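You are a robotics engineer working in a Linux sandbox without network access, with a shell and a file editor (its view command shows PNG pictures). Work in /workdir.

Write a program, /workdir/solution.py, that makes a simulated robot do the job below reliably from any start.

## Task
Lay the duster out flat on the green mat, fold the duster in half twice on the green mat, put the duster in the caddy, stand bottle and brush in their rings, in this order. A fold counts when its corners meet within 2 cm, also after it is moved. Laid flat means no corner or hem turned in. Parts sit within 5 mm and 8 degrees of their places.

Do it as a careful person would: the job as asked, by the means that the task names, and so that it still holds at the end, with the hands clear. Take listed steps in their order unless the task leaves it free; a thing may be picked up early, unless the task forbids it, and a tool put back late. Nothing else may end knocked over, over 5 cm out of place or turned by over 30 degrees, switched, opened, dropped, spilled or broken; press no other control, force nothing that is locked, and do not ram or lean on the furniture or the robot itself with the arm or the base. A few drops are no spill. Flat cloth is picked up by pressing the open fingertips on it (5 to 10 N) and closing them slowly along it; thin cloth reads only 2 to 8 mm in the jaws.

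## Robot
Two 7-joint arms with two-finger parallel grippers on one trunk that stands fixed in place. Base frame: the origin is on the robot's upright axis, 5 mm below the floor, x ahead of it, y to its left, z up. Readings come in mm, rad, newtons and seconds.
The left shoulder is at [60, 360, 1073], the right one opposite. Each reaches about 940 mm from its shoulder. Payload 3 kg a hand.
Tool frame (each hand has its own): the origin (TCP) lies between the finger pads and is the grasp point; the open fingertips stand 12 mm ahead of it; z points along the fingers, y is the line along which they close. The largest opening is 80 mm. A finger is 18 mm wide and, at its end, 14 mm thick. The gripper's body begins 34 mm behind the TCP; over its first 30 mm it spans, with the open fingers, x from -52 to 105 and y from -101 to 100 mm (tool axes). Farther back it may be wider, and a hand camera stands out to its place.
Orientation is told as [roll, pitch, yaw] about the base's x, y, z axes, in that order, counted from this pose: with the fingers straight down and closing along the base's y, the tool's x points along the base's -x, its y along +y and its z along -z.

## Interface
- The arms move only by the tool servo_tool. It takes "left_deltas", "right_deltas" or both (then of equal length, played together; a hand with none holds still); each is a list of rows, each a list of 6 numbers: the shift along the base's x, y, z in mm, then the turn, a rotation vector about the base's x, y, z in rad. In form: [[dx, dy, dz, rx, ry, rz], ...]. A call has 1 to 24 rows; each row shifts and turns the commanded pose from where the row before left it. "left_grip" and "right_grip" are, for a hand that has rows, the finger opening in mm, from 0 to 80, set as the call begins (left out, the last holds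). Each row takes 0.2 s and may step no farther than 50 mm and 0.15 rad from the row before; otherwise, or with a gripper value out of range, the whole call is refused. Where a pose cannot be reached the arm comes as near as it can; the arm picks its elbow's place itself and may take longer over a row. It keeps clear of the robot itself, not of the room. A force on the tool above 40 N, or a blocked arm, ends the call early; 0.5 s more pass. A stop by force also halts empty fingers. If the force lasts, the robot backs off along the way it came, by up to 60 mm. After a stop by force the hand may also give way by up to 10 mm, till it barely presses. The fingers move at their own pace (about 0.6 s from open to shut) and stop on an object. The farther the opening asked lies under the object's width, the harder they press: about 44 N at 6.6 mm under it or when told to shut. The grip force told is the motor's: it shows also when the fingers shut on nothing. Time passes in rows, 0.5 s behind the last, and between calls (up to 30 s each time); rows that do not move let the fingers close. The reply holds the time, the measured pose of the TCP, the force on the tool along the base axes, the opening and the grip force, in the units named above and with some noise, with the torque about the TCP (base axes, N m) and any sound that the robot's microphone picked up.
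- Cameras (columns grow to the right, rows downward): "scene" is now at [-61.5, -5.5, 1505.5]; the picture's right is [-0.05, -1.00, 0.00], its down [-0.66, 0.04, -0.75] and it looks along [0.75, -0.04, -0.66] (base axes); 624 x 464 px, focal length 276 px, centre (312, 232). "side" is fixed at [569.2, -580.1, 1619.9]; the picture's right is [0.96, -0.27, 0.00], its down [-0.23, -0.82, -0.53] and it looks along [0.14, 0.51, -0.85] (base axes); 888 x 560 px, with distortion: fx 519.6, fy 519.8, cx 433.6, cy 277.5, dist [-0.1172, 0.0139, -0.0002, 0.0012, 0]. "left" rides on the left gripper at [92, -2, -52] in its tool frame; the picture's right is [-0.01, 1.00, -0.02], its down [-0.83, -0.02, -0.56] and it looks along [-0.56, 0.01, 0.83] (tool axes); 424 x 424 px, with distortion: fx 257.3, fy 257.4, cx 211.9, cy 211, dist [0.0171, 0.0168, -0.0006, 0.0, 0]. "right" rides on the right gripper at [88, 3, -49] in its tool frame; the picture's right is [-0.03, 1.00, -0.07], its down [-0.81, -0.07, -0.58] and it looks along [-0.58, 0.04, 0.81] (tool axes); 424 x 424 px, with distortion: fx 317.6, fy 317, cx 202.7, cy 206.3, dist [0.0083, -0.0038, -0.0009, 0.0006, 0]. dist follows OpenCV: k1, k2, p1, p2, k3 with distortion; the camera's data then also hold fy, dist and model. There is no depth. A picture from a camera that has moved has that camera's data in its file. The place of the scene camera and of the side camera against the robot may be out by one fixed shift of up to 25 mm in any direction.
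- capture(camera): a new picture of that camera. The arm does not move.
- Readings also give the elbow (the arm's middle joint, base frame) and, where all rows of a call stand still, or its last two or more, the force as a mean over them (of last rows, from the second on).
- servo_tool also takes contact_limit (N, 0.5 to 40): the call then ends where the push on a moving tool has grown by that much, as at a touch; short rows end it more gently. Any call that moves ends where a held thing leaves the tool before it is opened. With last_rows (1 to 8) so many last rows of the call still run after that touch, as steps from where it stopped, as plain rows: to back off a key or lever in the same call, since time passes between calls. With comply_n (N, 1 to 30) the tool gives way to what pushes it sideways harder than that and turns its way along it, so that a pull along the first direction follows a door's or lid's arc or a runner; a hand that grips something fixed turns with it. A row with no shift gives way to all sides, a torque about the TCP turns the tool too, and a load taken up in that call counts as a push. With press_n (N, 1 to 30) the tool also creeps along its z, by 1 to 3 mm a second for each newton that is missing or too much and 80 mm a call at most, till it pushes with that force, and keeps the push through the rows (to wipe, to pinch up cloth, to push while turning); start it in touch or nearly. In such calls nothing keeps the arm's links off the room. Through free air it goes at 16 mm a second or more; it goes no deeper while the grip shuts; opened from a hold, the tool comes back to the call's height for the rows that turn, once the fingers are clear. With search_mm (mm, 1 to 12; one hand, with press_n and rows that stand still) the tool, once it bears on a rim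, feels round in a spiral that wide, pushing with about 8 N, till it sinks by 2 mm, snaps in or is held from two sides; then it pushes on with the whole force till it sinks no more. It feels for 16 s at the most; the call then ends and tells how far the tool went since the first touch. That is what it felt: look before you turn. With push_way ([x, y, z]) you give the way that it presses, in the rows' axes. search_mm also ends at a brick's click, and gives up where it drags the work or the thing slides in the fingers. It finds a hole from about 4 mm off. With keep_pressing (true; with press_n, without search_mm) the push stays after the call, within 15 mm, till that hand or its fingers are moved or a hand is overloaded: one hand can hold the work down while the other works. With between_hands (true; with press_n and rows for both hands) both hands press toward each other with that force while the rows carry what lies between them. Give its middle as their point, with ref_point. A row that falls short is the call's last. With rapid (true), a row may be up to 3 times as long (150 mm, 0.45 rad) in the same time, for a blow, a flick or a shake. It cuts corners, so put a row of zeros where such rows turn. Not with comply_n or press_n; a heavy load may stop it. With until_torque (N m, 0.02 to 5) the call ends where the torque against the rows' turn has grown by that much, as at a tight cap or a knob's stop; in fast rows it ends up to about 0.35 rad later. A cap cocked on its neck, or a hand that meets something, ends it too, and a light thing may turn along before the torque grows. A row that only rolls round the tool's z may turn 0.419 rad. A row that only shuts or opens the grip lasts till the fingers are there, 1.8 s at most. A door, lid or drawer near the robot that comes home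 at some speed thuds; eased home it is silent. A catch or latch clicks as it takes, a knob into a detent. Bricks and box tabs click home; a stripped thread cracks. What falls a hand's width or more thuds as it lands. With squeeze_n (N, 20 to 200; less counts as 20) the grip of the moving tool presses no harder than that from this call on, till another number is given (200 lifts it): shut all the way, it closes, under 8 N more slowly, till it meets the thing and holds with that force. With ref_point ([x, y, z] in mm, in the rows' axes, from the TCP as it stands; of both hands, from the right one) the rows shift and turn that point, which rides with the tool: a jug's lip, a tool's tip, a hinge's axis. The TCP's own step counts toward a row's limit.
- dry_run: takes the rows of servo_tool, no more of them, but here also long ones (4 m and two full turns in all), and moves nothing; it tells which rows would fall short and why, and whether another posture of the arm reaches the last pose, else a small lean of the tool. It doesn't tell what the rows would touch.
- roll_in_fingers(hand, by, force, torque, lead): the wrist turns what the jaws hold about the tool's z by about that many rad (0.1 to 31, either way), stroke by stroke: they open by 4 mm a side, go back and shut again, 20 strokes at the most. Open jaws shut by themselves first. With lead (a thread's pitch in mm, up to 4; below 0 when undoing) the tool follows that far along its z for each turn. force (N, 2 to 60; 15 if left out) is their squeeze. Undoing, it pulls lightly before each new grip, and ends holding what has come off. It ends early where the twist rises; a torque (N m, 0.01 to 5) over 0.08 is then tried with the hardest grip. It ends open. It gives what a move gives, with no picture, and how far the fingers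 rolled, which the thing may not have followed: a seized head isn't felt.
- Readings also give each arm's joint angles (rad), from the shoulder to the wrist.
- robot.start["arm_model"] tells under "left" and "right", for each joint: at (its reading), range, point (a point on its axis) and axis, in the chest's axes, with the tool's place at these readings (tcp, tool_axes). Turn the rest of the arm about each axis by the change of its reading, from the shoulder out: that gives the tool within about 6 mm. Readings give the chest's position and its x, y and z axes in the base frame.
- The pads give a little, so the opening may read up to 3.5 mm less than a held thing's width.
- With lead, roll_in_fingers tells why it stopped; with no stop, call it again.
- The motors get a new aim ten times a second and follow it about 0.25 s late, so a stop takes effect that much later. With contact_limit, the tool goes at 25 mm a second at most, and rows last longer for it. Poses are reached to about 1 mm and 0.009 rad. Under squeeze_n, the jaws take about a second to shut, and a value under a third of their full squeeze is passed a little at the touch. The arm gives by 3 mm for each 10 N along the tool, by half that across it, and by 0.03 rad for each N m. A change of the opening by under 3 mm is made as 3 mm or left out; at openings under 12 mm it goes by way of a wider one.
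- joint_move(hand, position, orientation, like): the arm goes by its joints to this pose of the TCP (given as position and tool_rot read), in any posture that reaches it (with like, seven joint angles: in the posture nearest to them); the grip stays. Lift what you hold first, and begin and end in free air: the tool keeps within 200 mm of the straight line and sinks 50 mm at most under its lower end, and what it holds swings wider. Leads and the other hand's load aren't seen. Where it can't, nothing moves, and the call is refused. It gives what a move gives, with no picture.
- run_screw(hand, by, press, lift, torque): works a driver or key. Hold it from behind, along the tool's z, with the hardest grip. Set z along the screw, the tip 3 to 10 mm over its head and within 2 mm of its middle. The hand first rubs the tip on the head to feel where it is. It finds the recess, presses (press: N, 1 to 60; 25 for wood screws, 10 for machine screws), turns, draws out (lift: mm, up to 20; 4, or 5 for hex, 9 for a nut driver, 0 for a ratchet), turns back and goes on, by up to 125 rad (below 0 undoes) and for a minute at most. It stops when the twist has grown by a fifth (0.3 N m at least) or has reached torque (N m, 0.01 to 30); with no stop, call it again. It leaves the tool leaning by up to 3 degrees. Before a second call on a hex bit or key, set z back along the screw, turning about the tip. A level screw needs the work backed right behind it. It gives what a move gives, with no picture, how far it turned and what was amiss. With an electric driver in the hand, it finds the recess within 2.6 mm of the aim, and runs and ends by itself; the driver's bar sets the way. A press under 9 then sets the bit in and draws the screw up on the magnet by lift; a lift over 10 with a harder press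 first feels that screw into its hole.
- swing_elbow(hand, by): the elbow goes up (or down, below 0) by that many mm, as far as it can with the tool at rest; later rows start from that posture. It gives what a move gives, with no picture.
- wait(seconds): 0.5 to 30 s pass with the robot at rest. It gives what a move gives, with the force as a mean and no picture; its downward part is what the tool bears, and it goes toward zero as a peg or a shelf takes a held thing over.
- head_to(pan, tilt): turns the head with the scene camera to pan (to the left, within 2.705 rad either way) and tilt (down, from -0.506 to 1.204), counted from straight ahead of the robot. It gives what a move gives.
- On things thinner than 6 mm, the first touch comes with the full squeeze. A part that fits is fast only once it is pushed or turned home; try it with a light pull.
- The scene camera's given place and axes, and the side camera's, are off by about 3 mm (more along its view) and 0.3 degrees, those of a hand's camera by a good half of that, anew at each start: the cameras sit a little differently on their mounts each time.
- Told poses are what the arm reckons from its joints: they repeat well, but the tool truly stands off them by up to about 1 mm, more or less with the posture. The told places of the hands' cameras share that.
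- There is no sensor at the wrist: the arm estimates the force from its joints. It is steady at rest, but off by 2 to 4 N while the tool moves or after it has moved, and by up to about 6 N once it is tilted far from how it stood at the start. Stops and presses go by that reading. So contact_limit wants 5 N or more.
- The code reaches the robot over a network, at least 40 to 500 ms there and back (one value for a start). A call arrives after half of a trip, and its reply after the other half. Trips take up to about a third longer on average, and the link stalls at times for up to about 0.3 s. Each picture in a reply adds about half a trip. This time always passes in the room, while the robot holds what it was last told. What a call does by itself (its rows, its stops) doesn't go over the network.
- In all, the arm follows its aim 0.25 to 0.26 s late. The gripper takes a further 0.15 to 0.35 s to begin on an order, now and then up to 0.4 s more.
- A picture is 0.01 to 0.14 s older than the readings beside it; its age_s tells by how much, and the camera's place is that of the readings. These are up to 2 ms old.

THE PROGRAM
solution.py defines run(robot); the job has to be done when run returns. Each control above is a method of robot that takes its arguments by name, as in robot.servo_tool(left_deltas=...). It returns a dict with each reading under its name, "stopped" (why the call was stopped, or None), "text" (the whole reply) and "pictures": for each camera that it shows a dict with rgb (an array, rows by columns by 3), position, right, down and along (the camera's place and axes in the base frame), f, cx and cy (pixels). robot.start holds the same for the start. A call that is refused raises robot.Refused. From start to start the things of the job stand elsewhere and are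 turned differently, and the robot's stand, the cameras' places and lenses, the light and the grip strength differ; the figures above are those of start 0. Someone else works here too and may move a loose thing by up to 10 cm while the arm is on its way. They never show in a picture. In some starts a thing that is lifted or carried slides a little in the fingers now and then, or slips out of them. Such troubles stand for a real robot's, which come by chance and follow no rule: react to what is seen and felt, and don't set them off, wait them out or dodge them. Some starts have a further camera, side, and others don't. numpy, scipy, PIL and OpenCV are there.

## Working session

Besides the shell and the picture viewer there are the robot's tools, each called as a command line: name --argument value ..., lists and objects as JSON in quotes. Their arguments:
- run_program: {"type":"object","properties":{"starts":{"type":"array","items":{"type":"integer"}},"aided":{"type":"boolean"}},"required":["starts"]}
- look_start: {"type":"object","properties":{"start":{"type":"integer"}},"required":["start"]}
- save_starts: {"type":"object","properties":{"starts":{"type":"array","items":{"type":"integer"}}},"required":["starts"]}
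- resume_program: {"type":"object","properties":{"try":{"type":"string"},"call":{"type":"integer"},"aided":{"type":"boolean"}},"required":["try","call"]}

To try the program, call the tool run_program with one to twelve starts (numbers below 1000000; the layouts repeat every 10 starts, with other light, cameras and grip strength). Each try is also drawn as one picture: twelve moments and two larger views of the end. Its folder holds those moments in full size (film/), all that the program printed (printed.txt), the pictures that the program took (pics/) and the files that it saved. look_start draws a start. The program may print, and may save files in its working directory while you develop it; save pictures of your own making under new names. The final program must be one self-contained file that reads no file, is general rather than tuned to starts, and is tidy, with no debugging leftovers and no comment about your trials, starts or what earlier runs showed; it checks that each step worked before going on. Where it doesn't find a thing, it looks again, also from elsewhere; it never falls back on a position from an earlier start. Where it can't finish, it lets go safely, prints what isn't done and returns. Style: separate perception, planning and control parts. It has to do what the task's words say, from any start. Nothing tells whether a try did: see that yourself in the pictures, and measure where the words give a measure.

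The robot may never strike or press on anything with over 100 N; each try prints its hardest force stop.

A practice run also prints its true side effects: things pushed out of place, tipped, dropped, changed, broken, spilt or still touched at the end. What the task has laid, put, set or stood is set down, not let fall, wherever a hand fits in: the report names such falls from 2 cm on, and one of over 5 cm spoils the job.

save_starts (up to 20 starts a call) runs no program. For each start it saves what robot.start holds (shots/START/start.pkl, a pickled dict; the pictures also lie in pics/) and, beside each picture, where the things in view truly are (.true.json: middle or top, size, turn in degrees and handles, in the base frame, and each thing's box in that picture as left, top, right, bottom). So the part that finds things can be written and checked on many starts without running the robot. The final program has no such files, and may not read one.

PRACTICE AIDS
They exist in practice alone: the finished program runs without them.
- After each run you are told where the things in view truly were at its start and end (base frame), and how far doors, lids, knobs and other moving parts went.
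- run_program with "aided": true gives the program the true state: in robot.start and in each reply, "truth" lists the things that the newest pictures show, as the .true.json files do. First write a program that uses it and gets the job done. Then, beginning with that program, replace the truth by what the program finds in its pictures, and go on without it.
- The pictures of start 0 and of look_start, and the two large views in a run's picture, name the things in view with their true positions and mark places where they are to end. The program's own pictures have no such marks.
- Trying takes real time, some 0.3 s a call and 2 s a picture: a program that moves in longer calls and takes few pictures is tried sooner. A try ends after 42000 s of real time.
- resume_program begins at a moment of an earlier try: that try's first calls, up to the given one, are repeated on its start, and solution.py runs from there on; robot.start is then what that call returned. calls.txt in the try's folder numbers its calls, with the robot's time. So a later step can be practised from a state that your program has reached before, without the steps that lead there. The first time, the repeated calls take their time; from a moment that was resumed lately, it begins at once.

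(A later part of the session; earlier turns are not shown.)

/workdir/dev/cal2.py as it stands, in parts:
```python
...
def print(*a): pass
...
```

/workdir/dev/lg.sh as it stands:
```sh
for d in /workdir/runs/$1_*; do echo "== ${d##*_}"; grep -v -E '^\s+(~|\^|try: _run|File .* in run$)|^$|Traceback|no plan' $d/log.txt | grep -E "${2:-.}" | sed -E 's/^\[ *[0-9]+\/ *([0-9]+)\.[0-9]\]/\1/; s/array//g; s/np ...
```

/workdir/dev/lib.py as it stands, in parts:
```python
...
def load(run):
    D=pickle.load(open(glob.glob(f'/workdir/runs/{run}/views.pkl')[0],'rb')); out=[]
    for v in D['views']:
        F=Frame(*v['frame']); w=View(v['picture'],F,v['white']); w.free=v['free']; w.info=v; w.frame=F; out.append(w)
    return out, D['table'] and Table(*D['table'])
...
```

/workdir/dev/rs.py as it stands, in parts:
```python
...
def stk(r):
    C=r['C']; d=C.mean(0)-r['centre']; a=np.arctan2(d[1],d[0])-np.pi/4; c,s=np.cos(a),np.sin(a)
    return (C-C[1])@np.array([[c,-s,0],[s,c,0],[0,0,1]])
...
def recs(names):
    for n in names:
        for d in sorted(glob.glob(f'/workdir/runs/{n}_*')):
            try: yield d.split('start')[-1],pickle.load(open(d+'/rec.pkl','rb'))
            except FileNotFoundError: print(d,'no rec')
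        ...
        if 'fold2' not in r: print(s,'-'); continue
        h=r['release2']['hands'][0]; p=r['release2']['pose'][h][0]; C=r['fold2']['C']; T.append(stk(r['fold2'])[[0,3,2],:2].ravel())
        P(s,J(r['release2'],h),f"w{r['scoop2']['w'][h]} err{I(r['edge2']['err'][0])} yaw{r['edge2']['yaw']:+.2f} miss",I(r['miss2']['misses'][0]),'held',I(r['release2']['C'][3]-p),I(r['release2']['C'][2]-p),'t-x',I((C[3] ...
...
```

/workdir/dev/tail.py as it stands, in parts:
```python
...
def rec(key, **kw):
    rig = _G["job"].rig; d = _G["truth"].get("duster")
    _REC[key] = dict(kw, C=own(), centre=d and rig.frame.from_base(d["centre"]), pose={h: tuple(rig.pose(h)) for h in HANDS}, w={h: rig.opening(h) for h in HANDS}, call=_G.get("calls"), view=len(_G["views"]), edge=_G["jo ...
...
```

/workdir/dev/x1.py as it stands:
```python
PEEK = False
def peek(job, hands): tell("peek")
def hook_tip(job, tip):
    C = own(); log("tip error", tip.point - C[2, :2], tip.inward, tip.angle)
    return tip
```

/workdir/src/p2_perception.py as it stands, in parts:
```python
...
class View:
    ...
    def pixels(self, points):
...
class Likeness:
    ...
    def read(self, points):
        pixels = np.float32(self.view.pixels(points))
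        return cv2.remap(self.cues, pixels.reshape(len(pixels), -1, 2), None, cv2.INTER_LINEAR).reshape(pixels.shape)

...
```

run_program --starts '[110,111,112,113,114,115,116,117,118,119]' --aided true

```text
start 110: the program ran to its end; ended at 652 s after 280 calls; force stops 1, the hardest at 40 N; side effects: none; picture: runs/047_start110/film.png
truly, at the start (base frame, mm): duster middle [757.0, -393.0, 763.0], its own corners [[747.0, -414.0, 747.0], [868.0, -434.0, 748.0], [732.0, -291.0, 749.0], [609.0, -460.0, 749.0]], 36% lying open; green mat top [772.0, -140.0, 745.0], turned -85.0 degrees; caddy top [666.0, 158.0, 749.0], turned -84.0 degrees; caddy middle [706.0, 162.0, 765.0], turned -84.0 degrees; shelf cleaner bottle middle [794.0, 369.0, 816.0], turned -98.0 degrees; round shelf brush middle [667.0, 312.0, 793.0], turned -75.0 degrees
truly, at the end (base frame, mm): duster middle [662.0, 164.0, 762.0], its own corners [[589.0, 102.0, 757.0], [595.0, 87.0, 752.0], [596.0, 76.0, 762.0], [592.0, 80.0, 759.0]], 26% lying open; green mat top [772.0, -140.0, 745.0], turned -85.0 degrees; caddy top [666.0, 158.0, 749.0], turned -84.0 degrees; caddy middle [706.0, 162.0, 765.0], turned -84.0 degrees; shelf cleaner bottle middle [802.0, 221.0, 820.0], turned -110.0 degrees; round shelf brush middle [813.0, 122.0, 797.0], turned -82.0 degrees
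truly, parts that move: ceiling light switch turns from -7 (shut) to 7 (open) degrees: 7 at the start, 7 to 7 on the way, 7 at the end; shelf light switch turns from -7 (shut) to 7 (open) degrees: 7 at the start, 7 to 7 on the way, 7 at the end

start 111: the program ran to its end; ended at 592 s after 257 calls; force stops 0; side effects: none; picture: runs/047_start111/film.png
truly, at the start (base frame, mm): duster middle [824.0, -272.0, 763.0], its own corners [[815.0, -294.0, 745.0], [937.0, -311.0, 745.0], [765.0, -173.0, 747.0], [689.0, -323.0, 748.0]], 32% lying open; green mat top [754.0, 8.0, 742.0], turned -80.0 degrees; caddy top [721.0, 304.0, 746.0], turned -60.0 degrees; caddy middle [756.0, 324.0, 762.0], turned -60.0 degrees; shelf cleaner bottle middle [732.0, 487.0, 813.0], turned -61.0 degrees; round shelf brush middle [619.0, 444.0, 790.0], turned -88.0 degrees
truly, at the end (base frame, mm): duster middle [720.0, 303.0, 758.0], its own corners [[690.0, 198.0, 756.0], [694.0, 203.0, 749.0], [699.0, 205.0, 766.0], [687.0, 203.0, 764.0]], 25% lying open; green mat top [754.0, 8.0, 742.0], turned -80.0 degrees; caddy top [721.0, 304.0, 746.0], turned -60.0 degrees; caddy middle [756.0, 324.0, 762.0], turned -60.0 degrees; shelf cleaner bottle middle [819.0, 418.0, 817.0], turned -90.0 degrees; round shelf brush middle [869.0, 332.0, 794.0], turned -84.0 degrees

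start 112: the program ran to its end; ended at 504 s after 233 calls; force stops 0; side effects: none; picture: runs/047_start112/film.png
truly, at the start (base frame, mm): duster middle [795.0, -375.0, 764.0], its own corners [[777.0, -391.0, 747.0], [872.0, -480.0, 748.0], [825.0, -267.0, 749.0], [646.0, -338.0, 750.0]], 34% lying open; green mat top [766.0, -156.0, 745.0], turned -94.0 degrees; caddy top [714.0, 167.0, 749.0], turned -95.0 degrees; caddy middle [754.0, 163.0, 765.0], turned -95.0 degrees; shelf cleaner bottle middle [860.0, 314.0, 816.0], turned -81.0 degrees; round shelf brush middle [728.0, 339.0, 793.0], turned -88.0 degrees
truly, at the end (base frame, mm): duster middle [711.0, 170.0, 762.0], its own corners [[622.0, 115.0, 758.0], [626.0, 111.0, 752.0], [634.0, 103.0, 768.0], [623.0, 102.0, 764.0]], 25% lying open; green mat top [766.0, -156.0, 745.0], turned -94.0 degrees; caddy top [714.0, 166.0, 749.0], turned -95.0 degrees; caddy middle [754.0, 163.0, 765.0], turned -95.0 degrees; shelf cleaner bottle middle [861.0, 202.0, 820.0], turned -89.0 degrees; round shelf brush middle [852.0, 103.0, 797.0], turned -108.0 degrees; shelf light switch middle [598.0, -751.0, 1148.0], turned to 7.0 degrees (shut -7.0, open 7.0); ceiling light switch middle [625.0, -753.0, 1148.0], turned to 7.0 degrees (shut -7.0, open 7.0)
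truly, parts that move: shelf light switch turns from -7 (shut) to 7 (open) degrees: 7 at the start, 7 to 7 on the way, 7 at the end; ceiling light switch turns from -7 (shut) to 7 (open) degrees: 7 at the start, 7 to 7 on the way, 7 at the end

start 113: the program ran to its end; ended at 725 s after 314 calls; force stops 0; side effects: none; picture: runs/047_start113/film.png
truly, at the start (base frame, mm): duster middle [597.0, -685.0, 766.0], its own corners [[579.0, -695.0, 751.0], [664.0, -781.0, 749.0], [639.0, -544.0, 752.0], [443.0, -654.0, 751.0]], 34% lying open; green mat top [666.0, -400.0, 747.0], turned -98.0 degrees; caddy top [678.0, -126.0, 751.0], turned -76.0 degrees; caddy middle [716.0, -116.0, 767.0], turned -76.0 degrees; shelf cleaner bottle middle [786.0, 93.0, 818.0], turned -71.0 degrees; round shelf brush middle [681.0, 102.0, 795.0], turned -79.0 degrees
truly, at the end (base frame, mm): duster middle [676.0, -126.0, 764.0], its own corners [[620.0, -218.0, 763.0], [622.0, -219.0, 754.0], [629.0, -215.0, 772.0], [618.0, -214.0, 770.0]], 26% lying open; green mat top [666.0, -400.0, 747.0], turned -98.0 degrees; caddy top [678.0, -126.0, 751.0], turned -76.0 degrees; caddy middle [716.0, -116.0, 767.0], turned -76.0 degrees; shelf cleaner bottle middle [803.0, -43.0, 822.0], turned -79.0 degrees; round shelf brush middle [827.0, -140.0, 799.0], turned -96.0 degrees

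start 114: the program ran to its end; ended at 583 s after 279 calls; force stops 0; side effects: none; picture: runs/047_start114/film.png
truly, at the start (base frame, mm): duster middle [687.0, -403.0, 756.0], its own corners [[671.0, -418.0, 742.0], [751.0, -511.0, 742.0], [724.0, -240.0, 744.0], [542.0, -360.0, 743.0]], 42% lying open; green mat top [748.0, -194.0, 739.0], turned -96.0 degrees; caddy top [718.0, 86.0, 743.0], turned -72.0 degrees; caddy middle [756.0, 99.0, 759.0], turned -72.0 degrees; shelf cleaner bottle middle [854.0, 301.0, 810.0], turned -112.0 degrees; round shelf brush middle [746.0, 310.0, 787.0], turned -135.0 degrees
truly, at the end (base frame, mm): duster middle [714.0, 88.0, 756.0], its own corners [[660.0, -8.0, 758.0], [664.0, -3.0, 746.0], [672.0, -5.0, 765.0], [659.0, -4.0, 763.0]], 26% lying open; green mat top [748.0, -194.0, 739.0], turned -96.0 degrees; caddy top [718.0, 86.0, 743.0], turned -72.0 degrees; caddy middle [756.0, 99.0, 759.0], turned -72.0 degrees; shelf cleaner bottle middle [839.0, 179.0, 814.0], turned -127.0 degrees; round shelf brush middle [869.0, 84.0, 791.0], turned -120.0 degrees; shelf light switch middle [558.0, -782.0, 1142.0], turned to 7.0 degrees (shut -7.0, open 7.0); ceiling light switch middle [584.0, -785.0, 1142.0], turned to 7.0 degrees (shut -7.0, open 7.0)
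truly, parts that move: shelf light switch turns from -7 (shut) to 7 (open) degrees: 7 at the start, 7 to 7 on the way, 7 at the end; ceiling light switch turns from -7 (shut) to 7 (open) degrees: 7 at the start, 7 to 7 on the way, 7 at the end

start 115: the program ran to its end; ended at 497 s after 226 calls; force stops 0; side effects: none; picture: runs/047_start115/film.png
truly, at the start (base frame, mm): duster middle [831.0, -393.0, 756.0], its own corners [[811.0, -406.0, 739.0], [896.0, -488.0, 739.0], [844.0, -273.0, 741.0], [685.0, -360.0, 741.0]], 33% lying open; green mat top [770.0, -208.0, 736.0], turned -89.0 degrees; caddy top [757.0, 81.0, 740.0], turned -79.0 degrees; caddy middle [796.0, 88.0, 756.0], turned -79.0 degrees; shelf cleaner bottle middle [813.0, 277.0, 807.0], turned -110.0 degrees; round shelf brush middle [689.0, 265.0, 784.0], turned -75.0 degrees
truly, at the end (base frame, mm): duster middle [756.0, 83.0, 754.0], its own corners [[699.0, -12.0, 754.0], [699.0, -9.0, 743.0], [705.0, 0.0, 761.0], [695.0, 3.0, 759.0]], 25% lying open; green mat top [770.0, -208.0, 736.0], turned -89.0 degrees; caddy top [757.0, 81.0, 740.0], turned -79.0 degrees; caddy middle [796.0, 88.0, 756.0], turned -79.0 degrees; shelf cleaner bottle middle [888.0, 158.0, 811.0], turned -117.0 degrees; round shelf brush middle [905.0, 59.0, 788.0], turned -74.0 degrees
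truly, parts that move: ceiling light switch turns from -7 (shut) to 7 (open) degrees: 7 at the start, 7 to 7 on the way, 7 at the end; shelf light switch turns from -7 (shut) to 7 (open) degrees: 7 at the start, 7 to 7 on the way, 7 at the end

start 116: the program ran to its end; ended at 647 s after 294 calls; force stops 0; side effects: none; picture: runs/047_start116/film.png
truly, at the start (base frame, mm): duster middle [766.0, -407.0, 751.0], its own corners [[746.0, -419.0, 734.0], [843.0, -494.0, 734.0], [769.0, -278.0, 735.0], [605.0, -402.0, 736.0]], 34% lying open; green mat top [775.0, -153.0, 731.0], turned -90.0 degrees; caddy top [710.0, 172.0, 735.0], turned -90.0 degrees; caddy middle [750.0, 172.0, 751.0], turned -90.0 degrees; shelf cleaner bottle middle [845.0, 347.0, 802.0], turned -115.0 degrees; round shelf brush middle [703.0, 339.0, 779.0], turned -67.0 degrees
truly, at the end (base frame, mm): duster middle [709.0, 175.0, 748.0], its own corners [[629.0, 102.0, 744.0], [631.0, 106.0, 738.0], [647.0, 103.0, 755.0], [637.0, 99.0, 751.0]], 25% lying open; green mat top [775.0, -153.0, 731.0], turned -90.0 degrees; caddy top [710.0, 172.0, 735.0], turned -90.0 degrees; caddy middle [750.0, 172.0, 751.0], turned -90.0 degrees; shelf cleaner bottle middle [853.0, 221.0, 806.0], turned -124.0 degrees; round shelf brush middle [854.0, 119.0, 783.0], turned -85.0 degrees

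start 117: the program ran to its end; ended at 506 s after 233 calls; force stops 0; side effects: none; picture: runs/047_start117/film.png
truly, at the start (base frame, mm): duster middle [817.0, -388.0, 759.0], its own corners [[807.0, -412.0, 742.0], [927.0, -447.0, 742.0], [790.0, -278.0, 744.0], [664.0, -430.0, 744.0]], 35% lying open; green mat top [762.0, -110.0, 740.0], turned -84.0 degrees; caddy top [655.0, 175.0, 743.0], turned -81.0 degrees; caddy middle [694.0, 181.0, 759.0], turned -81.0 degrees; shelf cleaner bottle middle [783.0, 353.0, 810.0], turned -99.0 degrees; round shelf brush middle [634.0, 378.0, 787.0], turned -112.0 degrees
truly, at the end (base frame, mm): duster middle [650.0, 171.0, 757.0], its own corners [[578.0, 90.0, 752.0], [583.0, 91.0, 746.0], [597.0, 91.0, 765.0], [587.0, 87.0, 761.0]], 24% lying open; green mat top [762.0, -110.0, 740.0], turned -84.0 degrees; caddy top [655.0, 175.0, 743.0], turned -81.0 degrees; caddy middle [694.0, 181.0, 759.0], turned -81.0 degrees; shelf cleaner bottle middle [788.0, 245.0, 814.0], turned -107.0 degrees; round shelf brush middle [804.0, 147.0, 791.0], turned -124.0 degrees; shelf light switch middle [700.0, -725.0, 1142.0], turned to 7.0 degrees (shut -7.0, open 7.0)
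truly, parts that move: shelf light switch turns from -7 (shut) to 7 (open) degrees: 7 at the start, 7 to 7 on the way, 7 at the end

start 118: the program ran to its end; ended at 656 s after 286 calls; force stops 0; side effects: none; picture: runs/047_start118/film.png
truly, at the start (base frame, mm): duster middle [813.0, -329.0, 762.0], its own corners [[803.0, -354.0, 745.0], [920.0, -368.0, 745.0], [783.0, -220.0, 746.0], [662.0, -387.0, 747.0]], 35% lying open; green mat top [752.0, -72.0, 742.0], turned -85.0 degrees; caddy top [723.0, 235.0, 746.0], turned -83.0 degrees; caddy middle [763.0, 240.0, 762.0], turned -83.0 degrees; shelf cleaner bottle middle [771.0, 434.0, 813.0], turned -61.0 degrees; round shelf brush middle [642.0, 387.0, 790.0], turned -78.0 degrees
truly, at the end (base frame, mm): duster middle [721.0, 242.0, 759.0], its own corners [[654.0, 156.0, 756.0], [654.0, 160.0, 749.0], [669.0, 160.0, 769.0], [653.0, 159.0, 764.0]], 25% lying open; green mat top [752.0, -72.0, 742.0], turned -85.0 degrees; caddy top [723.0, 235.0, 746.0], turned -83.0 degrees; caddy middle [763.0, 240.0, 762.0], turned -83.0 degrees; shelf cleaner bottle middle [858.0, 302.0, 817.0], turned -70.0 degrees; round shelf brush middle [870.0, 203.0, 794.0], turned -94.0 degrees; shelf light switch middle [682.0, -686.0, 1145.0], turned to 7.0 degrees (shut -7.0, open 7.0); ceiling light switch middle [709.0, -684.0, 1145.0], turned to 7.0 degrees (shut -7.0, open 7.0)
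truly, parts that move: shelf light switch turns from -7 (shut) to 7 (open) degrees: 7 at the start, 7 to 7 on the way, 7 at the end; ceiling light switch turns from -7 (shut) to 7 (open) degrees: 7 at the start, 7 to 7 on the way, 7 at the end
Not done, as the brush was not found: stand the brush in its ring.

start 119: the program ran to its end; ended at 499 s after 225 calls; force stops 0; side effects: none; picture: runs/047_start119/film.png
truly, at the start (base frame, mm): duster middle [689.0, -484.0, 767.0], its own corners [[679.0, -502.0, 752.0], [801.0, -534.0, 752.0], [644.0, -389.0, 752.0], [542.0, -527.0, 754.0]], 34% lying open; green mat top [719.0, -251.0, 749.0], turned -100.0 degrees; caddy top [740.0, 66.0, 753.0], turned -107.0 degrees; caddy middle [778.0, 54.0, 769.0], turned -107.0 degrees; shelf cleaner bottle middle [866.0, 224.0, 820.0], turned -104.0 degrees; round shelf brush middle [769.0, 231.0, 797.0], turned -86.0 degrees; shelf light switch middle [492.0, -825.0, 1152.0], turned to 7.0 degrees (shut -7.0, open 7.0); ceiling light switch middle [519.0, -830.0, 1152.0], turned to 7.0 degrees (shut -7.0, open 7.0)
truly, at the end (base frame, mm): duster middle [735.0, 66.0, 766.0], its own corners [[642.0, 14.0, 762.0], [640.0, 15.0, 756.0], [655.0, 21.0, 774.0], [644.0, 23.0, 770.0]], 24% lying open; green mat top [719.0, -251.0, 749.0], turned -100.0 degrees; caddy top [740.0, 66.0, 753.0], turned -107.0 degrees; caddy middle [778.0, 54.0, 769.0], turned -107.0 degrees; shelf cleaner bottle middle [891.0, 73.0, 824.0], turned -113.0 degrees; round shelf brush middle [862.0, -23.0, 801.0], turned -99.0 degrees; shelf light switch middle [492.0, -825.0, 1152.0], turned to 7.0 degrees (shut -7.0, open 7.0)
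truly, parts that move: shelf light switch turns from -7 (shut) to 7 (open) degrees: 7 at the start, 7 to 7 on the way, 7 at the end; ceiling light switch turns from -7 (shut) to 7 (open) degrees: 7 at the start, 7 to 7 on the way, 7 at the end
```

```bash
cd /workdir && python dev/rs.py 047; sh dev/lg.sh 047 'STOP|SETBACK|FAIL|posture|searched' 160; grep -n -E "stand brush" -A60 runs/047_start118/log.txt | cut -c1-170 | head -40
```

```text
fold1
110 r z28 d1.9 s-0.2 hem-26 miss +2,+7 l8 t-x 21 gap -10,-9,+18 | l z28 d1.5 s-0.0 hem-25 miss -6,-1 l14 t-x 29 gap +0,-10,+11
111 r z27 d1.9 s-0.2 hem-28 miss -2,+10 l17 t-x 28 gap +11,-6,+8 | l z28 d1.9 s+0.0 hem-23 miss +1,-2 l5 t-x 21 gap -2,-2,+7
112 r z28 d1.9 s-0.2 hem-29 miss -3,+10 l12 t-x 23 gap +2,-4,+21 | l z28 d1.5 s-0.0 hem-26 miss -0,+0 l14 t-x 31 gap +6,-3,+11
113 r z29 d1.9 s+0.2 hem-25 miss -4,+4 l10 t-x 23 gap +1,-4,+17 | l z46 d1.3 s-0.2 hem-23 miss -6,+3 l15 t-x 44 gap -7,-3,+4
114 r z29 d1.9 s-0.2 hem-22 miss -20,+6 l23 t-x 34 gap +4,+0,+27 | l z28 d1.3 s-0.0 hem-22 miss -16,-3 l17 t-x 32 gap -0,-5,+9
115 r z29 d1.9 s+0.2 hem-23 miss -8,+5 l14 t-x 23 gap +5,-3,+19 | l z29 d1.3 s+0.0 hem-23 miss -8,+4 l12 t-x 25 gap -2,-5,+7
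116 r z28 d1.9 s-0.2 hem-30 miss -5,+4 l18 t-x 28 gap +9,-7,+8 | l z28 d1.5 s+0.0 hem-27 miss -3,-8 l10 t-x 30 gap +2,+0,+10
117 r z28 d1.9 s-0.2 hem-26 miss -8,+13 l18 t-x 28 gap +6,-7,+11 | l z28 d1.7 s+0.0 hem-23 miss -6,-3 l15 t-x 30 gap +5,-3,+9
118 r z28 d1.9 s-0.2 hem-28 miss -2,+3 l16 t-x 26 gap +8,-2,+14 | l z28 d1.7 s+0.0 hem-23 miss -3,-3 l10 t-x 26 gap +2,-1,+9
119 r z29 d1.9 s-0.2 hem-27 miss -6,+8 l14 t-x 26 gap +5,-4,+7 | l z28 d1.3 s-0.0 hem-23 miss -2,-4 l7 t-x 28 gap -1,-5,+5
mean [ 4.1 -4.5 15.   0.2 -3.7  8.2] sd [5.5 2.7 6.2 3.5 2.7 2.3]
fold2
110 r z42 d1.9 s-0.2 w5.0 err+1 yaw-0.02 miss -8,-3 held +22,+52,-4 +21,+54,+6 t-x +30,+54 | +9,-10 +7,+7 +6,+9 =19/21
111 r z42 d1.7 s-0.2 w5.0 err-1 yaw-0.03 miss +14,-6 held +24,+51,-6 +20,+58,-5 t-x +34,+52 | +6,+10 +10,+2 +4,+7 =12/19
112 r z43 d1.9 s-0.2 w5.0 err-4 yaw-0.03 miss +1,-6 held +20,+61,-5 -8,+55,+16 t-x +30,+65 | +5,+3 +3,+12 -5,+8 =13/19
113 r z43 d1.9 s-0.2 w5.3 err+1 yaw-0.02 miss -3,-10 held +21,+46,+6 +2,+55,+19 t-x +38,+47 | +4,+1 +9,-2 +2,+5 =9/17
114 r z40 d1.9 s-0.2 w5.3 err+5 yaw-0.00 miss -0,-7 held +19,+55,+3 +6,+56,+14 t-x +32,+56 | +5,+8 +11,+4 +2,+6 =11/21
115 r z41 d1.9 s-0.2 w5.0 err+0 yaw-0.02 miss +0,-11 held +20,+45,+0 +6,+51,+10 t-x +29,+49 | +4,+7 +9,-6 +3,-2 =14/19
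116 r z44 d1.7 s-0.2 w4.7 err+1 yaw-0.04 miss +11,-8 held +13,+63,-5 -17,+57,+5 t-x +25,+64 | +8,+8 +2,+14 -4,+9 =14/21
117 r z43 d1.7 s-0.2 w5.1 err-3 yaw-0.03 miss -5,-8 held +15,+58,+4 -19,+52,+15 t-x +30,+59 | +8,+6 +5,+8 +1,+4 =10/19
118 r z43 d1.7 s-0.2 w5.4 err+1 yaw-0.02 miss -0,-4 held +19,+56,+4 -19,+52,+12 t-x +36,+56 | +2,+8 +6,+5 -5,+4 =11/20
119 r z41 d1.9 s-0.2 w5.0 err-5 yaw-0.04 miss +6,-11 held +19,+48,-1 +5,+53,+7 t-x +32,+46 | +5,+4 +12,-3 +6,-0 =13/19
mean [5.5 4.6 7.3 4.  1.1 4.9] sd [1.9 5.6 3.3 6.2 4.  3.5]
stow
110 l z42 d1.3 s-0.0 w8.5 edge +9,-9 +7,+11 +3,+13 =23/24 | bay +5,-15 +3,+7 -0,+11 =27/27 off -3,+6 -0.02
111 l z43 d1.3 s-0.0 w9.4 edge +6,+10 +9,+5 -2,+11 =13/22 | bay +6,+2 +6,-3 -5,+1 =12/19 off -1,-0 +0.00
112 l z42 d1.3 s+0.0 w9.5 edge +6,+7 +4,+16 -6,+14 =16/28 | bay +5,-3 +2,+9 -9,+7 =17/20 off -3,+3 -0.02
113 r z43 d1.3 s+0.2 w9.9 edge +5,+3 +8,+1 -0,+9 =11/24 | bay +1,-2 +3,-6 -8,-2 =11/20 off -2,+0 +0.00
114 l z43 d1.3 s-0.0 w10.2 edge +7,+11 +10,+8 +0,+14 =14/28 | bay +5,+4 +5,-0 -7,+4 =13/21 off -3,+3 -0.02
115 l z43 d1.3 s-0.0 w9.6 edge +7,+9 +9,-1 +1,+4 =11/26 | bay +1,+3 +1,-13 -8,-8 =16/21 off -1,+2 +0.00
116 l z44 d1.3 s-0.0 w9.1 edge +7,+8 +1,+16 -8,+14 =17/27 | bay +2,+4 -6,+7 -16,+3 =18/24 off -1,+3 +0.02
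117 l z42 d1.3 s+0.0 w9.9 edge +9,+7 +5,+11 -2,+10 =12/27 | bay +5,+0 -3,+4 -14,+2 =19/24 off -6,-3 -0.04
118 l z43 d1.3 s-0.0 w10.2 edge +3,+9 +7,+8 -6,+10 =13/24 | bay +1,+4 +1,+1 -15,+2 =16/25 off -1,+7 -0.01
119 l z43 d1.3 s+0.0 w9.4 edge +5,+7 +12,+2 +3,+5 =12/24 | bay -2,+0 -1,-9 -13,-10 =16/24 off -5,-1 -0.02
mean [ 2.8 -0.3  1.  -0.3 -9.5  0.9] sd [2.6 5.6 3.6 7.  4.6 6. ]
change [ -2.7  -5.   -6.3  -4.3 -10.6  -3.9] sd [2.3 1.4 3.2 2.  3.9 3.3]
== start110
71 STOP servo_tool stopped in row 5 (right hand): the force on the tool passed its limit at 40 N (the readings are from after the stop); the commanded pose is n
486 STOP servo_tool stopped in row 4 (left hand): the held thing left the tool; the commanded pose is now the measured one
486 SETBACK a move was cut short (stopped in row 4 (left hand): the held thing lef
== start111
== start112
== start113
== start114
393 STOP servo_tool stopped in row 4 (left hand): the held thing left the tool; the commanded pose is now the measured one
393 SETBACK a move was cut short (stopped in row 4 (left hand): the held thing lef
432 STOP servo_tool stopped in row 4 (left hand): the held thing left the tool; the commanded pose is now the measured one
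432 SETBACK a move was cut short (stopped in row 4 (left hand): the held thing lef
== start115
== start116
== start117
== start118
646 FAILURE the brush was not found
== start119
75:[ 739/480.3] stand brush left 2.59 [ 0.4  0.2 -0.9] [-65.4  59.1  59.8]
76-[ 746/490.6] ring [-0.2  3.2] [0.3 1.2] 26.0 0.4
77-[ 748/493.3] part brush [(1.0, array([-74.8, 469.6]))]
78-[ 748/493.3] sighted [-1.8 -0.6] [0.2 1.3]
79-[ 751/497.4] gripped 32.6
80-[ 761/507.4] seated [-0.9  0.1  0.9] 32.6
81-[ 773/522.4] caddy [ 34.3 313.6] 0.05
82-[ 781/529.8] stance brush [137.7 267.1  89.4] [-0. -0.  1.] 0.26
83-[ 781/529.8]   TRUE part [136.5 267.1] [137.2 266.2  52.2] 0 None
84-[ 795/546.6] stance brush [144.5 237.6  61.7] [-0.2  0.8  0.6] 0.06
85-[ 795/546.6]   TRUE part [ 54.3 503.6] [137.2 266.2  52.2] 0 None
86-[ 807/560.8] stance brush [138.6 265.7  92.1] [-0.  -0.1  1. ] 0.18
87-[ 807/560.8]   TRUE part [ 34.3 313.6] [137.2 266.2  52.2] 0 None
88-[ 816/571.6]   TRUE part [154.3 643.6] [137.2 266.2  52.2] 0 None
89-[ 824/581.8]   TRUE part [-45.7 643.6] [137.2 266.2  52.2] 0 None
90-[ 838/599.0] stance brush [134.4 257.1  92.7] [-0.1 -0.2  1. ] 0.05
91-[ 838/599.0]   TRUE part [294.3 433.6] [137.2 266.2  52.2] 0 None
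92-[ 850/612.6] stance brush [141.4 281.6  25.1] [ 0.4  0.8 -0.4] 0.09
93-[ 850/612.6]   TRUE part [34.3 63.6] [137.2 266.2  52.2] 0 None
94-[ 862/629.5]   TRUE part [ 54.3 813.6] [137.2 266.2  52.2] 0 None
95-[ 877/646.9] stance brush [138.1 264.1  85.9] [ 0.  -0.1  1. ] 0.26
96-[ 877/646.9]   TRUE part [294.3 193.6] [137.2 266.2  52.2] 0 None
97-[ 877/646.9] FAILURE the brush was not found
98-[ 882/655.9] END calls 286
```

```bash
cd /workdir && cat > solution.py <<'EOF'
def run(robot):
    s = robot.start
    print({k: s[k] for k in ("left_gripper_width", "left_finger_force", "left_ft_force", "left_position")})
    r = robot.wait(seconds=1.0)
    print({k: r[k] for k in ("left_gripper_width", "left_finger_force", "left_ft_force", "left_position")})
    robot.capture(camera="left")
EOF
cat dev/lib.py; cat dev/reg1.py
```

```text
import os,sys,glob,pickle,time,builtins; os.chdir('/workdir/tmp')
exec("".join(open(f).read()+"\n" for f in sorted(glob.glob('/workdir/src/p*.py'))))
np.set_printoptions(precision=2,suppress=True,linewidth=220,legacy='1.25')
def log(*a):
    if '-v' in sys.argv: print('   ',*a)
def show(*a): pass
def load(run):
    D=pickle.load(open(glob.glob(f'/workdir/runs/{run}/views.pkl')[0],'rb')); out=[]
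    for v in D['views']:
        F=Frame(*v['frame']); w=View(v['picture'],F,v['white']); w.free=v['free']; w.info=v; w.frame=F; out.append(w)
    return out, D['table'] and Table(*D['table'])
import json
def world(s):
    S=pickle.load(open(f'/workdir/shots/{s}/start.pkl','rb')); T={}
    for f in glob.glob(f'/workdir/shots/{s}/pics/*.true.json'):
        t=json.load(open(f))
        for x in (t.get('things',t) if isinstance(t,dict) else t): T[x['name']+('_top' if 'top' in x else '')]=x
    m=T['green mat_top']; F=Frame(m['top'],np.radians(m['yaw']+90))
    P=Planner({h:Arm(S['arm_model'][h],S['chest position'],F) for h in HANDS},-210.)
    c=F.from_base(T['caddy']['centre'])[:2]; y=np.radians(T['caddy']['yaw']+90)-F.yaw
    C=Caddy(c,y,c-BAY_OFFSET*towards(y),[Ring(c+spin(RING_OFFSET*(1,k),y),r) for k,r in((1,30),(-1,26))]); P.note_caddy(C)
    parts={p:F.from_base(T[n]['centre'])[:2] for p,n in((BOTTLE,'shelf cleaner bottle'),(BRUSH,'round shelf brush'))}
    for p in parts: P.note_part(p,parts[p])
    return P,C,parts,F
def jaws(plan):
    z=plan.poses[0].axes[:,2]; e=plan.poses[-1].axes[:,2]
    return f"{plan.hand[0]} sk{np.arcsin(z[1]):+.1f} cam{'L' if plan.poses[0].axes[1,0]>0 else 'R'} dip{np.arctan2(-e[2],e[0]):.1f}"
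import sys; sys.argv=['x']+sys.argv[1:]; __name__='x'; exec(open('/workdir/dev/rs.py').read())
R=list(recs(sys.argv[1:])); rows=[]
for s,r in R:
    if 'fold1' not in r or abs(r['fold1']['C'][0,1]-r['fold1']['C'][1,1])>100: continue
    for k,(h,n,f) in enumerate((('right',0,1),('left',3,2))):
        p,A=r['release1']['pose'][h]; C=r['fold1']['C']; C0=r['miss1']['C']; p0=r['miss1']['pose'][h][0]; nn=A[:,1]*np.sign(A[0,1])
        dip=np.arctan2(np.hypot(*nn[:2]),nn[2]); skew=np.arcsin(np.cross([0,0,1],nn)@A[:,2]/np.hypot(*nn[:2])); m=r['miss1']['misses'][k]
        rows.append([int(s),k,dip,skew,p[2],r['miss1']['hems'][k],m[0],p0[0]+62+m[0]-C0[f,0],C[f,0]-C0[f,0],*(C0[n]-p0),C[n,0]-p[0],C[n,0]-C[f,0],C[n,2]-C[f,2],C0[f,0]-p[0]])
D=np.array(rows); print('start hand dip skew z hem miss seeerr farmove held(xyz) t-x gap gapz far-tcp')
for d in D[np.lexsort((D[:,6],D[:,3].round(1),D[:,1]))]: print(*[f'{x:.1f}' if i in(2,3) else f'{x:.0f}' for i,x in enumerate(d)])
np.save('/workdir/tmp/f1.npy',D)
```

resume_program --try "046_start104" --call 39

```text
start 104: the program ran to its end; ended at 91 s after 2 calls; force stops 0; side effects: wj cleaner is still touched; picture: runs/048_start104/film.png
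truly, at the start (base frame, mm): duster middle [688.0, -403.0, 756.0], its own corners [[671.0, -418.0, 742.0], [751.0, -511.0, 742.0], [724.0, -239.0, 744.0], [542.0, -360.0, 743.0]], 42% lying open; green mat top [748.0, -194.0, 739.0], turned -96.0 degrees; caddy top [718.0, 87.0, 743.0], turned -72.0 degrees; caddy middle [756.0, 99.0, 759.0], turned -72.0 degrees; shelf cleaner bottle middle [853.0, 301.0, 810.0], turned -112.0 degrees; round shelf brush middle [746.0, 310.0, 787.0], turned -135.0 degrees
truly, at the end (base frame, mm): duster middle [688.0, -403.0, 756.0], its own corners [[671.0, -418.0, 742.0], [751.0, -511.0, 742.0], [724.0, -239.0, 744.0], [542.0, -360.0, 743.0]], 42% lying open; green mat top [748.0, -194.0, 739.0], turned -96.0 degrees; caddy top [718.0, 87.0, 743.0], turned -72.0 degrees; caddy middle [756.0, 99.0, 759.0], turned -72.0 degrees; shelf cleaner bottle middle [854.0, 302.0, 810.0], turned -112.0 degrees; round shelf brush middle [746.0, 310.0, 787.0], turned -135.0 degrees; shelf light switch middle [558.0, -782.0, 1142.0], turned to 7.0 degrees (shut -7.0, open 7.0); ceiling light switch middle [585.0, -785.0, 1142.0], turned to 7.0 degrees (shut -7.0, open 7.0)
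truly, parts that move: shelf light switch turns from -7 (shut) to 7 (open) degrees: 7 at the start, 7 to 7 on the way, 7 at the end; ceiling light switch turns from -7 (shut) to 7 (open) degrees: 7 at the start, 7 to 7 on the way, 7 at the end
{'left_gripper_width': 28.3, 'left_finger_force': 24.8, 'left_ft_force': [0.2, 0.4, -0.2], 'left_position': [855.3, 302.5, 873.1]}
{'left_gripper_width': 28.3, 'left_finger_force': 25.6, 'left_ft_force': [0.0, 0.3, -0.2], 'left_position': [855.3, 302.5, 873.1]}
```

```bash
cd /workdir && python dev/build.py dev/x1.py && python dev/reg1.py 042 044 047
```

```text
1902 lines
start hand dip skew z hem miss seeerr farmove held(xyz) t-x gap gapz far-tcp
114 0 1.9 -0.2 29 -22 -20 3 4 -8 -21 23 34 4 27 26
89 0 1.9 -0.2 28 -24 -11 6 7 -5 -24 18 23 -1 23 16
86 0 1.9 -0.2 28 -29 -11 2 0 -4 -28 18 26 7 7 19
88 0 1.9 -0.2 28 -27 -10 4 5 -3 -24 21 27 4 6 17
117 0 1.9 -0.2 28 -26 -8 3 0 -5 -21 19 28 6 11 21
91 0 1.7 -0.2 27 -27 -8 5 0 -0 -22 16 30 9 7 21
99 0 1.9 -0.2 29 -22 -6 10 5 -6 -23 17 24 6 27 12
119 0 1.9 -0.2 29 -27 -6 4 2 -1 -22 14 26 5 7 19
92 0 1.9 -0.2 28 -29 -5 6 3 -5 -28 12 20 1 24 16
116 0 1.9 -0.2 28 -30 -5 6 5 -0 -19 19 28 9 8 14
112 0 1.9 -0.2 28 -29 -3 5 5 -0 -22 13 23 2 21 16
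118 0 1.9 -0.2 28 -28 -2 6 4 -0 -22 17 26 8 14 14
111 0 1.9 -0.2 27 -28 -2 5 1 -3 -22 18 28 11 8 16
81 0 1.9 -0.2 28 -29 -2 4 2 -1 -19 14 25 8 7 15
82 0 1.9 -0.2 28 -24 -0 6 7 -3 -26 6 21 1 21 12
98 0 1.9 -0.2 27 -24 2 5 12 -7 -28 10 24 -2 15 14
110 0 1.9 -0.2 28 -26 2 5 17 -4 -26 9 21 -10 18 13
84 0 1.9 -0.2 28 -23 3 4 14 0 -25 2 17 -9 20 13
94 0 1.9 -0.2 28 -25 7 8 5 -4 -26 8 21 7 13 10
93 0 1.9 0.2 30 -25 -14 -2 3 -3 -28 16 26 0 7 22
83 0 1.9 0.2 29 -25 -9 1 7 -3 -30 14 25 0 8 17
115 0 1.9 0.2 29 -23 -8 4 3 -1 -22 15 23 5 19 15
113 0 1.9 0.2 29 -25 -4 3 9 -7 -26 10 23 1 17 14
95 0 1.9 0.4 28 -28 -16 4 6 1 -22 22 35 14 3 15
90 0 1.9 0.4 29 -25 -12 5 11 -5 -20 20 38 14 7 12
85 0 1.9 0.4 28 -28 -5 5 15 -1 -27 14 24 -0 6 9
96 0 1.9 0.4 29 -27 -5 3 1 -0 -23 15 25 12 16 12
80 0 1.9 0.4 28 -27 -4 1 16 -5 -24 10 16 -13 21 12
87 0 1.9 0.4 28 -25 0 4 9 -4 -26 7 21 4 10 8
93 1 1.3 -0.2 46 -22 -8 4 -1 -3 24 16 44 -3 7 48
113 1 1.3 -0.2 46 -23 -6 3 -1 -1 25 16 44 -7 4 51
83 1 1.3 -0.2 45 -24 -6 5 -1 -0 20 19 45 3 9 42
99 1 1.3 0.0 28 -24 -17 4 -4 -7 24 21 38 12 8 30
114 1 1.3 -0.0 28 -22 -16 -3 -11 -2 26 16 32 -0 9 43
90 1 1.5 0.0 28 -22 -14 -1 0 -3 29 15 30 -1 7 32
89 1 1.3 -0.0 27 -22 -12 7 -6 -3 24 19 26 8 5 24
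86 1 1.5 0.0 29 -26 -10 0 2 3 18 18 42 13 9 27
115 1 1.3 0.0 29 -23 -8 0 -9 -1 31 11 25 -2 7 36
98 1 1.7 -0.0 28 -23 -8 1 3 3 25 15 30 3 9 24
85 1 1.3 0.0 28 -25 -8 -1 -7 -0 15 14 26 3 7 30
95 1 1.3 0.0 28 -23 -8 2 -9 -1 23 12 28 7 8 30
91 1 1.9 0.0 28 -24 -7 -1 2 1 29 13 24 -1 5 23
110 1 1.5 -0.0 28 -25 -6 2 0 3 18 14 29 0 11 29
80 1 1.5 0.0 28 -23 -6 1 1 4 21 11 30 4 11 25
117 1 1.7 0.0 28 -23 -6 2 0 2 25 17 30 5 9 25
92 1 1.5 0.0 28 -23 -5 5 1 3 23 15 29 6 11 22
82 1 1.5 0.0 28 -23 -3 3 4 0 27 9 29 3 11 21
118 1 1.7 0.0 28 -23 -3 3 2 2 31 10 26 2 9 22
116 1 1.5 0.0 28 -27 -3 4 3 2 30 9 30 2 10 25
119 1 1.3 -0.0 28 -23 -2 1 -3 0 28 6 28 -1 5 33
87 1 1.7 0.0 28 -22 -2 -1 1 2 28 7 24 0 10 23
96 1 1.5 0.0 27 -22 -1 4 2 2 30 11 29 5 10 22
112 1 1.5 -0.0 28 -26 -0 7 3 2 30 13 31 6 11 22
94 1 1.3 -0.0 29 -23 -0 3 -8 -0 26 13 25 7 9 26
88 1 1.7 0.0 27 -22 1 1 3 2 24 8 27 5 7 19
111 1 1.9 0.0 28 -23 1 2 6 3 30 6 21 -2 7 17
84 1 1.3 0.0 28 -22 1 4 0 1 31 10 25 2 9 22
81 1 1.9 -0.0 28 -23 4 2 5 2 28 7 20 -0 6 15
```

```bash
cd /workdir && cat > dev/reg2.py <<'EOF'
import sys; sys.argv=['x']+sys.argv[1:]; __name__='x'; exec(open('/workdir/dev/rs.py').read())
rows=[]
for g,n in enumerate(a for a in sys.argv[1:] if a[0]!='-'):
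  for s,r in recs([n]):
    if 'bay' not in r or abs(r['fold1']['C'][0,1]-r['fold1']['C'][1,1])>100: continue
    p=r['release2']['pose']['right'][0]; p0=r['miss2']['pose']['right'][0]; C0=r['miss2']['C']; C=r['fold2']['C']; E=r['edge2']; m=r['miss2']['misses'][0]
    F1=r['fold1']['C']; f=stk(r['fold2']); b=stk(r['bay']); ps=r['scoop2']['pose']['right'][0]
    rows.append(dict(g=g,s=int(s),gr=F1[0,0]-F1[1,0],gl=F1[3,0]-F1[2,0],yaw=100*E['yaw'],tyaw=(E['C'][1,1]-E['C'][2,1])/3.2,near2=E['C'][2,1]-ps[1],near3=E['C'][3,1]-ps[1],far1=E['C'][1,1]-ps[1],drift=p0[1]-ps[1],mx=m[0],my=m[1],
       t1y=C0[1,1]-p0[1]-58,t0y=C0[0,1]-p0[1]-58,t1x=C0[1,0]-p0[0]-190,fmx=C[1,0]-C0[1,0],fmy=C[1,1]-C0[1,1],e2=C[2,1]-p[1],e3=C[3,1]-p[1],f2y=f[2,1],f3y=f[3,1],b0y=b[0,1],b2y=b[2,1],b3y=b[3,1],f2x=f[2,0],b2x=b[2,0]))
K=list(rows[0]); D=np.array([[r[k] for k in K] for r in rows])
if '-q' not in sys.argv:
    print(*K)
    for d in D: print(*[f'{x:.0f}' for x in d])
Z=D.copy()
for g in set(D[:,0]): Z[D[:,0]==g]-=D[D[:,0]==g].mean(0)
print('sd',{k:round(v,1) for k,v in zip(K[2:],Z.std(0)[2:])})
for t in ('my','f2y','b2y','b3y','f2x','b2x'):
    y=Z[:,K.index(t)]; print(t,' '.join(f"{k}:{np.corrcoef(Z[:,i],y)[0,1]:.2f}({np.polyfit(Z[:,i],y,1)[0]:.1f})" for i,k in enumerate(K) if i>1 and k!=t and abs(np.corrcoef(Z[:,i],y)[0,1])>0.35))
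np.save('/workdir/tmp/f2.npy',Z); pickle.dump(K,open('/workdir/tmp/f2k.pkl','wb'))
EOF
python dev/reg2.py 042 044 047
```

```text
g s gr gl yaw tyaw near2 near3 far1 drift mx my t1y t0y t1x fmx fmy e2 e3 f2y f3y b0y b2y b3y f2x b2x
0 80 -13 4 -1 2 49 52 56 9 -6 -3 -6 -20 -8 10 0 51 50 -3 -4 -17 -4 -7 9 3
0 81 8 -0 -2 -4 59 57 47 9 19 -13 -14 -5 12 5 0 54 46 -3 -10 3 -13 -19 1 -11
0 82 1 3 0 -1 59 61 57 8 1 1 -1 0 0 6 1 59 62 2 4 0 6 2 -3 -13
0 83 0 3 -3 -2 60 61 54 8 -8 4 -3 -4 -7 5 -1 57 61 8 12 -6 -4 3 4 -6
0 84 -9 2 -2 -2 60 59 54 9 -2 5 2 -7 -0 -0 1 58 59 1 2 -14 1 0 1 -6
0 85 -0 3 -3 -1 58 59 53 8 4 1 -3 -5 -0 3 -0 54 57 1 4 -2 -3 -1 2 -10
0 86 7 13 -3 -0 51 64 50 9 4 -7 -9 -2 -10 6 1 49 62 -8 5 8 -8 5 19 10
0 87 4 0 -4 -3 60 60 50 9 -1 -4 -5 -2 -4 0 0 56 58 -1 1 -0 -3 -2 7 1
0 88 4 5 -3 -2 57 62 52 10 1 -6 -7 -3 -4 3 2 50 58 -7 1 -5 -20 -12 8 -2
0 89 -1 8 2 3 53 57 63 7 -9 11 4 2 -13 12 1 54 59 2 8 -8 -5 0 6 -1
1 90 14 -1 -1 -5 60 59 45 7 12 0 -9 6 9 5 1 57 51 7 2 10 1 -1 -8 -18
1 91 9 -1 -2 -5 59 57 43 10 9 -8 -11 -2 9 8 -0 54 50 -2 -4 6 -5 -7 -2 -15
1 92 1 6 -2 -2 56 62 48 9 -5 -4 -6 -5 -8 3 0 56 62 2 8 -0 2 7 5 -1
1 93 0 -3 -4 -5 65 61 48 9 -3 -7 -10 -10 -3 13 -1 59 53 5 -0 -4 -6 -9 -0 -12
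1 94 7 7 -4 -4 57 63 44 11 7 -11 -16 -9 5 11 0 54 61 0 8 6 -7 1 -6 -8
1 95 14 7 -4 -6 54 60 36 10 3 -12 -23 -9 3 6 -0 51 58 5 12 10 -3 3 -5 -17
1 96 12 5 -1 -3 53 57 43 10 -1 -7 -12 1 -4 7 0 52 56 0 4 6 -8 -5 1 -3
1 98 -2 3 1 1 60 62 63 7 -9 8 5 4 -9 0 1 58 62 1 5 -9 -4 -1 -1 -10
1 99 6 12 -0 -1 54 63 49 11 0 -6 -9 -2 -2 11 5 51 63 -8 3 -1 -15 -7 -1 -5
2 110 -10 0 -2 -1 57 56 55 10 -8 -3 -10 -21 -8 7 -1 56 54 9 7 -15 11 7 6 -0
2 111 11 -2 -3 -5 62 59 46 8 14 -6 -10 0 6 11 -1 57 52 7 2 2 1 -3 4 -5
2 112 2 6 -3 -4 60 65 47 11 1 -6 -9 -6 -0 13 1 60 65 8 12 -3 7 9 -5 -9
2 113 1 -7 -2 -4 58 51 47 11 -3 -10 -13 -12 -6 17 -1 54 47 5 -2 -2 -2 -6 2 -8
2 114 4 -0 -0 -3 58 55 48 8 -0 -7 -10 -5 -4 10 1 59 56 6 4 4 4 -0 2 -7
2 115 5 -2 -2 -3 55 50 44 10 0 -11 -12 -7 -2 7 1 53 49 -2 -6 3 -8 -13 3 -8
2 116 9 2 -4 -6 63 66 43 10 11 -8 -13 -5 4 12 0 59 64 9 14 4 3 7 -4 -16
2 117 6 5 -3 -4 59 61 45 10 -5 -8 -14 -6 -5 5 1 55 59 4 8 0 2 4 1 -14
2 118 8 2 -2 -2 58 59 51 9 -0 -4 -8 0 -1 10 0 56 56 4 5 4 2 1 -5 -15
2 119 5 -1 -4 -4 56 54 42 10 6 -11 -17 -12 2 10 1 49 46 -0 -3 0 -10 -9 6 -13
sd {'gr': 5.9, 'gl': 3.9, 'yaw': 1.5, 'tyaw': 1.9, 'near2': 3.4, 'near3': 3.9, 'far1': 5.0, 'drift': 1.1, 'mx': 6.9, 'my': 5.2, 't1y': 5.1, 't0y': 5.7, 't1x': 5.8, 'fmx': 3.7, 'fmy': 1.2, 'e2': 3.1, 'e3': 5.3, 'f2y': 4.1, 'f3y': 5.6, 'b0y': 6.4, 'b2y': 5.9, 'b3y': 6.5, 'f2x': 4.6, 'b2x': 5.6}
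my gr:-0.44(-0.4) yaw:0.57(2.0) tyaw:0.60(1.7) far1:0.82(0.8) drift:-0.59(-2.8) mx:-0.55(-0.4) t1y:0.90(0.9) t0y:0.35(0.3) t1x:-0.44(-0.4) e2:0.49(0.8) e3:0.35(0.3) f2y:0.46(0.6) f3y:0.39(0.4) b0y:-0.52(-0.4) b2y:0.50(0.4) b3y:0.44(0.4)
f2y near2:0.50(0.6) drift:-0.41(-1.6) my:0.46(0.4) fmy:-0.57(-2.0) e2:0.71(0.9) f3y:0.53(0.4) b2y:0.74(0.5) b3y:0.54(0.3) f2x:-0.43(-0.4)
b2y drift:-0.36(-2.0) my:0.50(0.6) t1y:0.38(0.4) e2:0.70(1.3) e3:0.35(0.4) f2y:0.74(1.1) f3y:0.49(0.5) b3y:0.75(0.7)
b3y gl:0.50(0.8) near3:0.59(1.0) my:0.44(0.5) e2:0.39(0.8) e3:0.77(0.9) f2y:0.54(0.8) f3y:0.89(1.0) b2y:0.75(0.8)
f2x near2:-0.46(-0.6) t1x:-0.58(-0.5) e2:-0.53(-0.8) f2y:-0.43(-0.5) b2x:0.81(0.7)
b2x gl:0.35(0.5) tyaw:0.46(1.4) near2:-0.51(-0.9) mx:-0.38(-0.3) t1x:-0.63(-0.6) f2x:0.81(1.0)
```

```bash
cd /workdir && cat > dev/hv.py <<'EOF'
exec(open('/workdir/dev/lib.py').read())
ims=[]
for run in sys.argv[1:]:
    V,T=load(run); r=pickle.load(open(f'/workdir/runs/{run}/rec.pkl','rb'))['miss1']; col=[]
    for v,n in zip(V[r['view']-2:r['view']],(0,3)):
        im=np.ascontiguousarray(v.picture['rgb'][...,::-1]); 
        for k in range(4): cv2.circle(im,tuple(int(x) for x in v.pixels(r['C'][k])),5,(255,0,0),2)
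        col.append(cv2.resize(im,(330,330)))
    ims.append(np.vstack(col))
cv2.imwrite('/workdir/tmp/hv.png',np.hstack(ims))
EOF
python dev/hv.py 047_start110 047_start111 047_start114 047_start115
```

```text
(no output)
```

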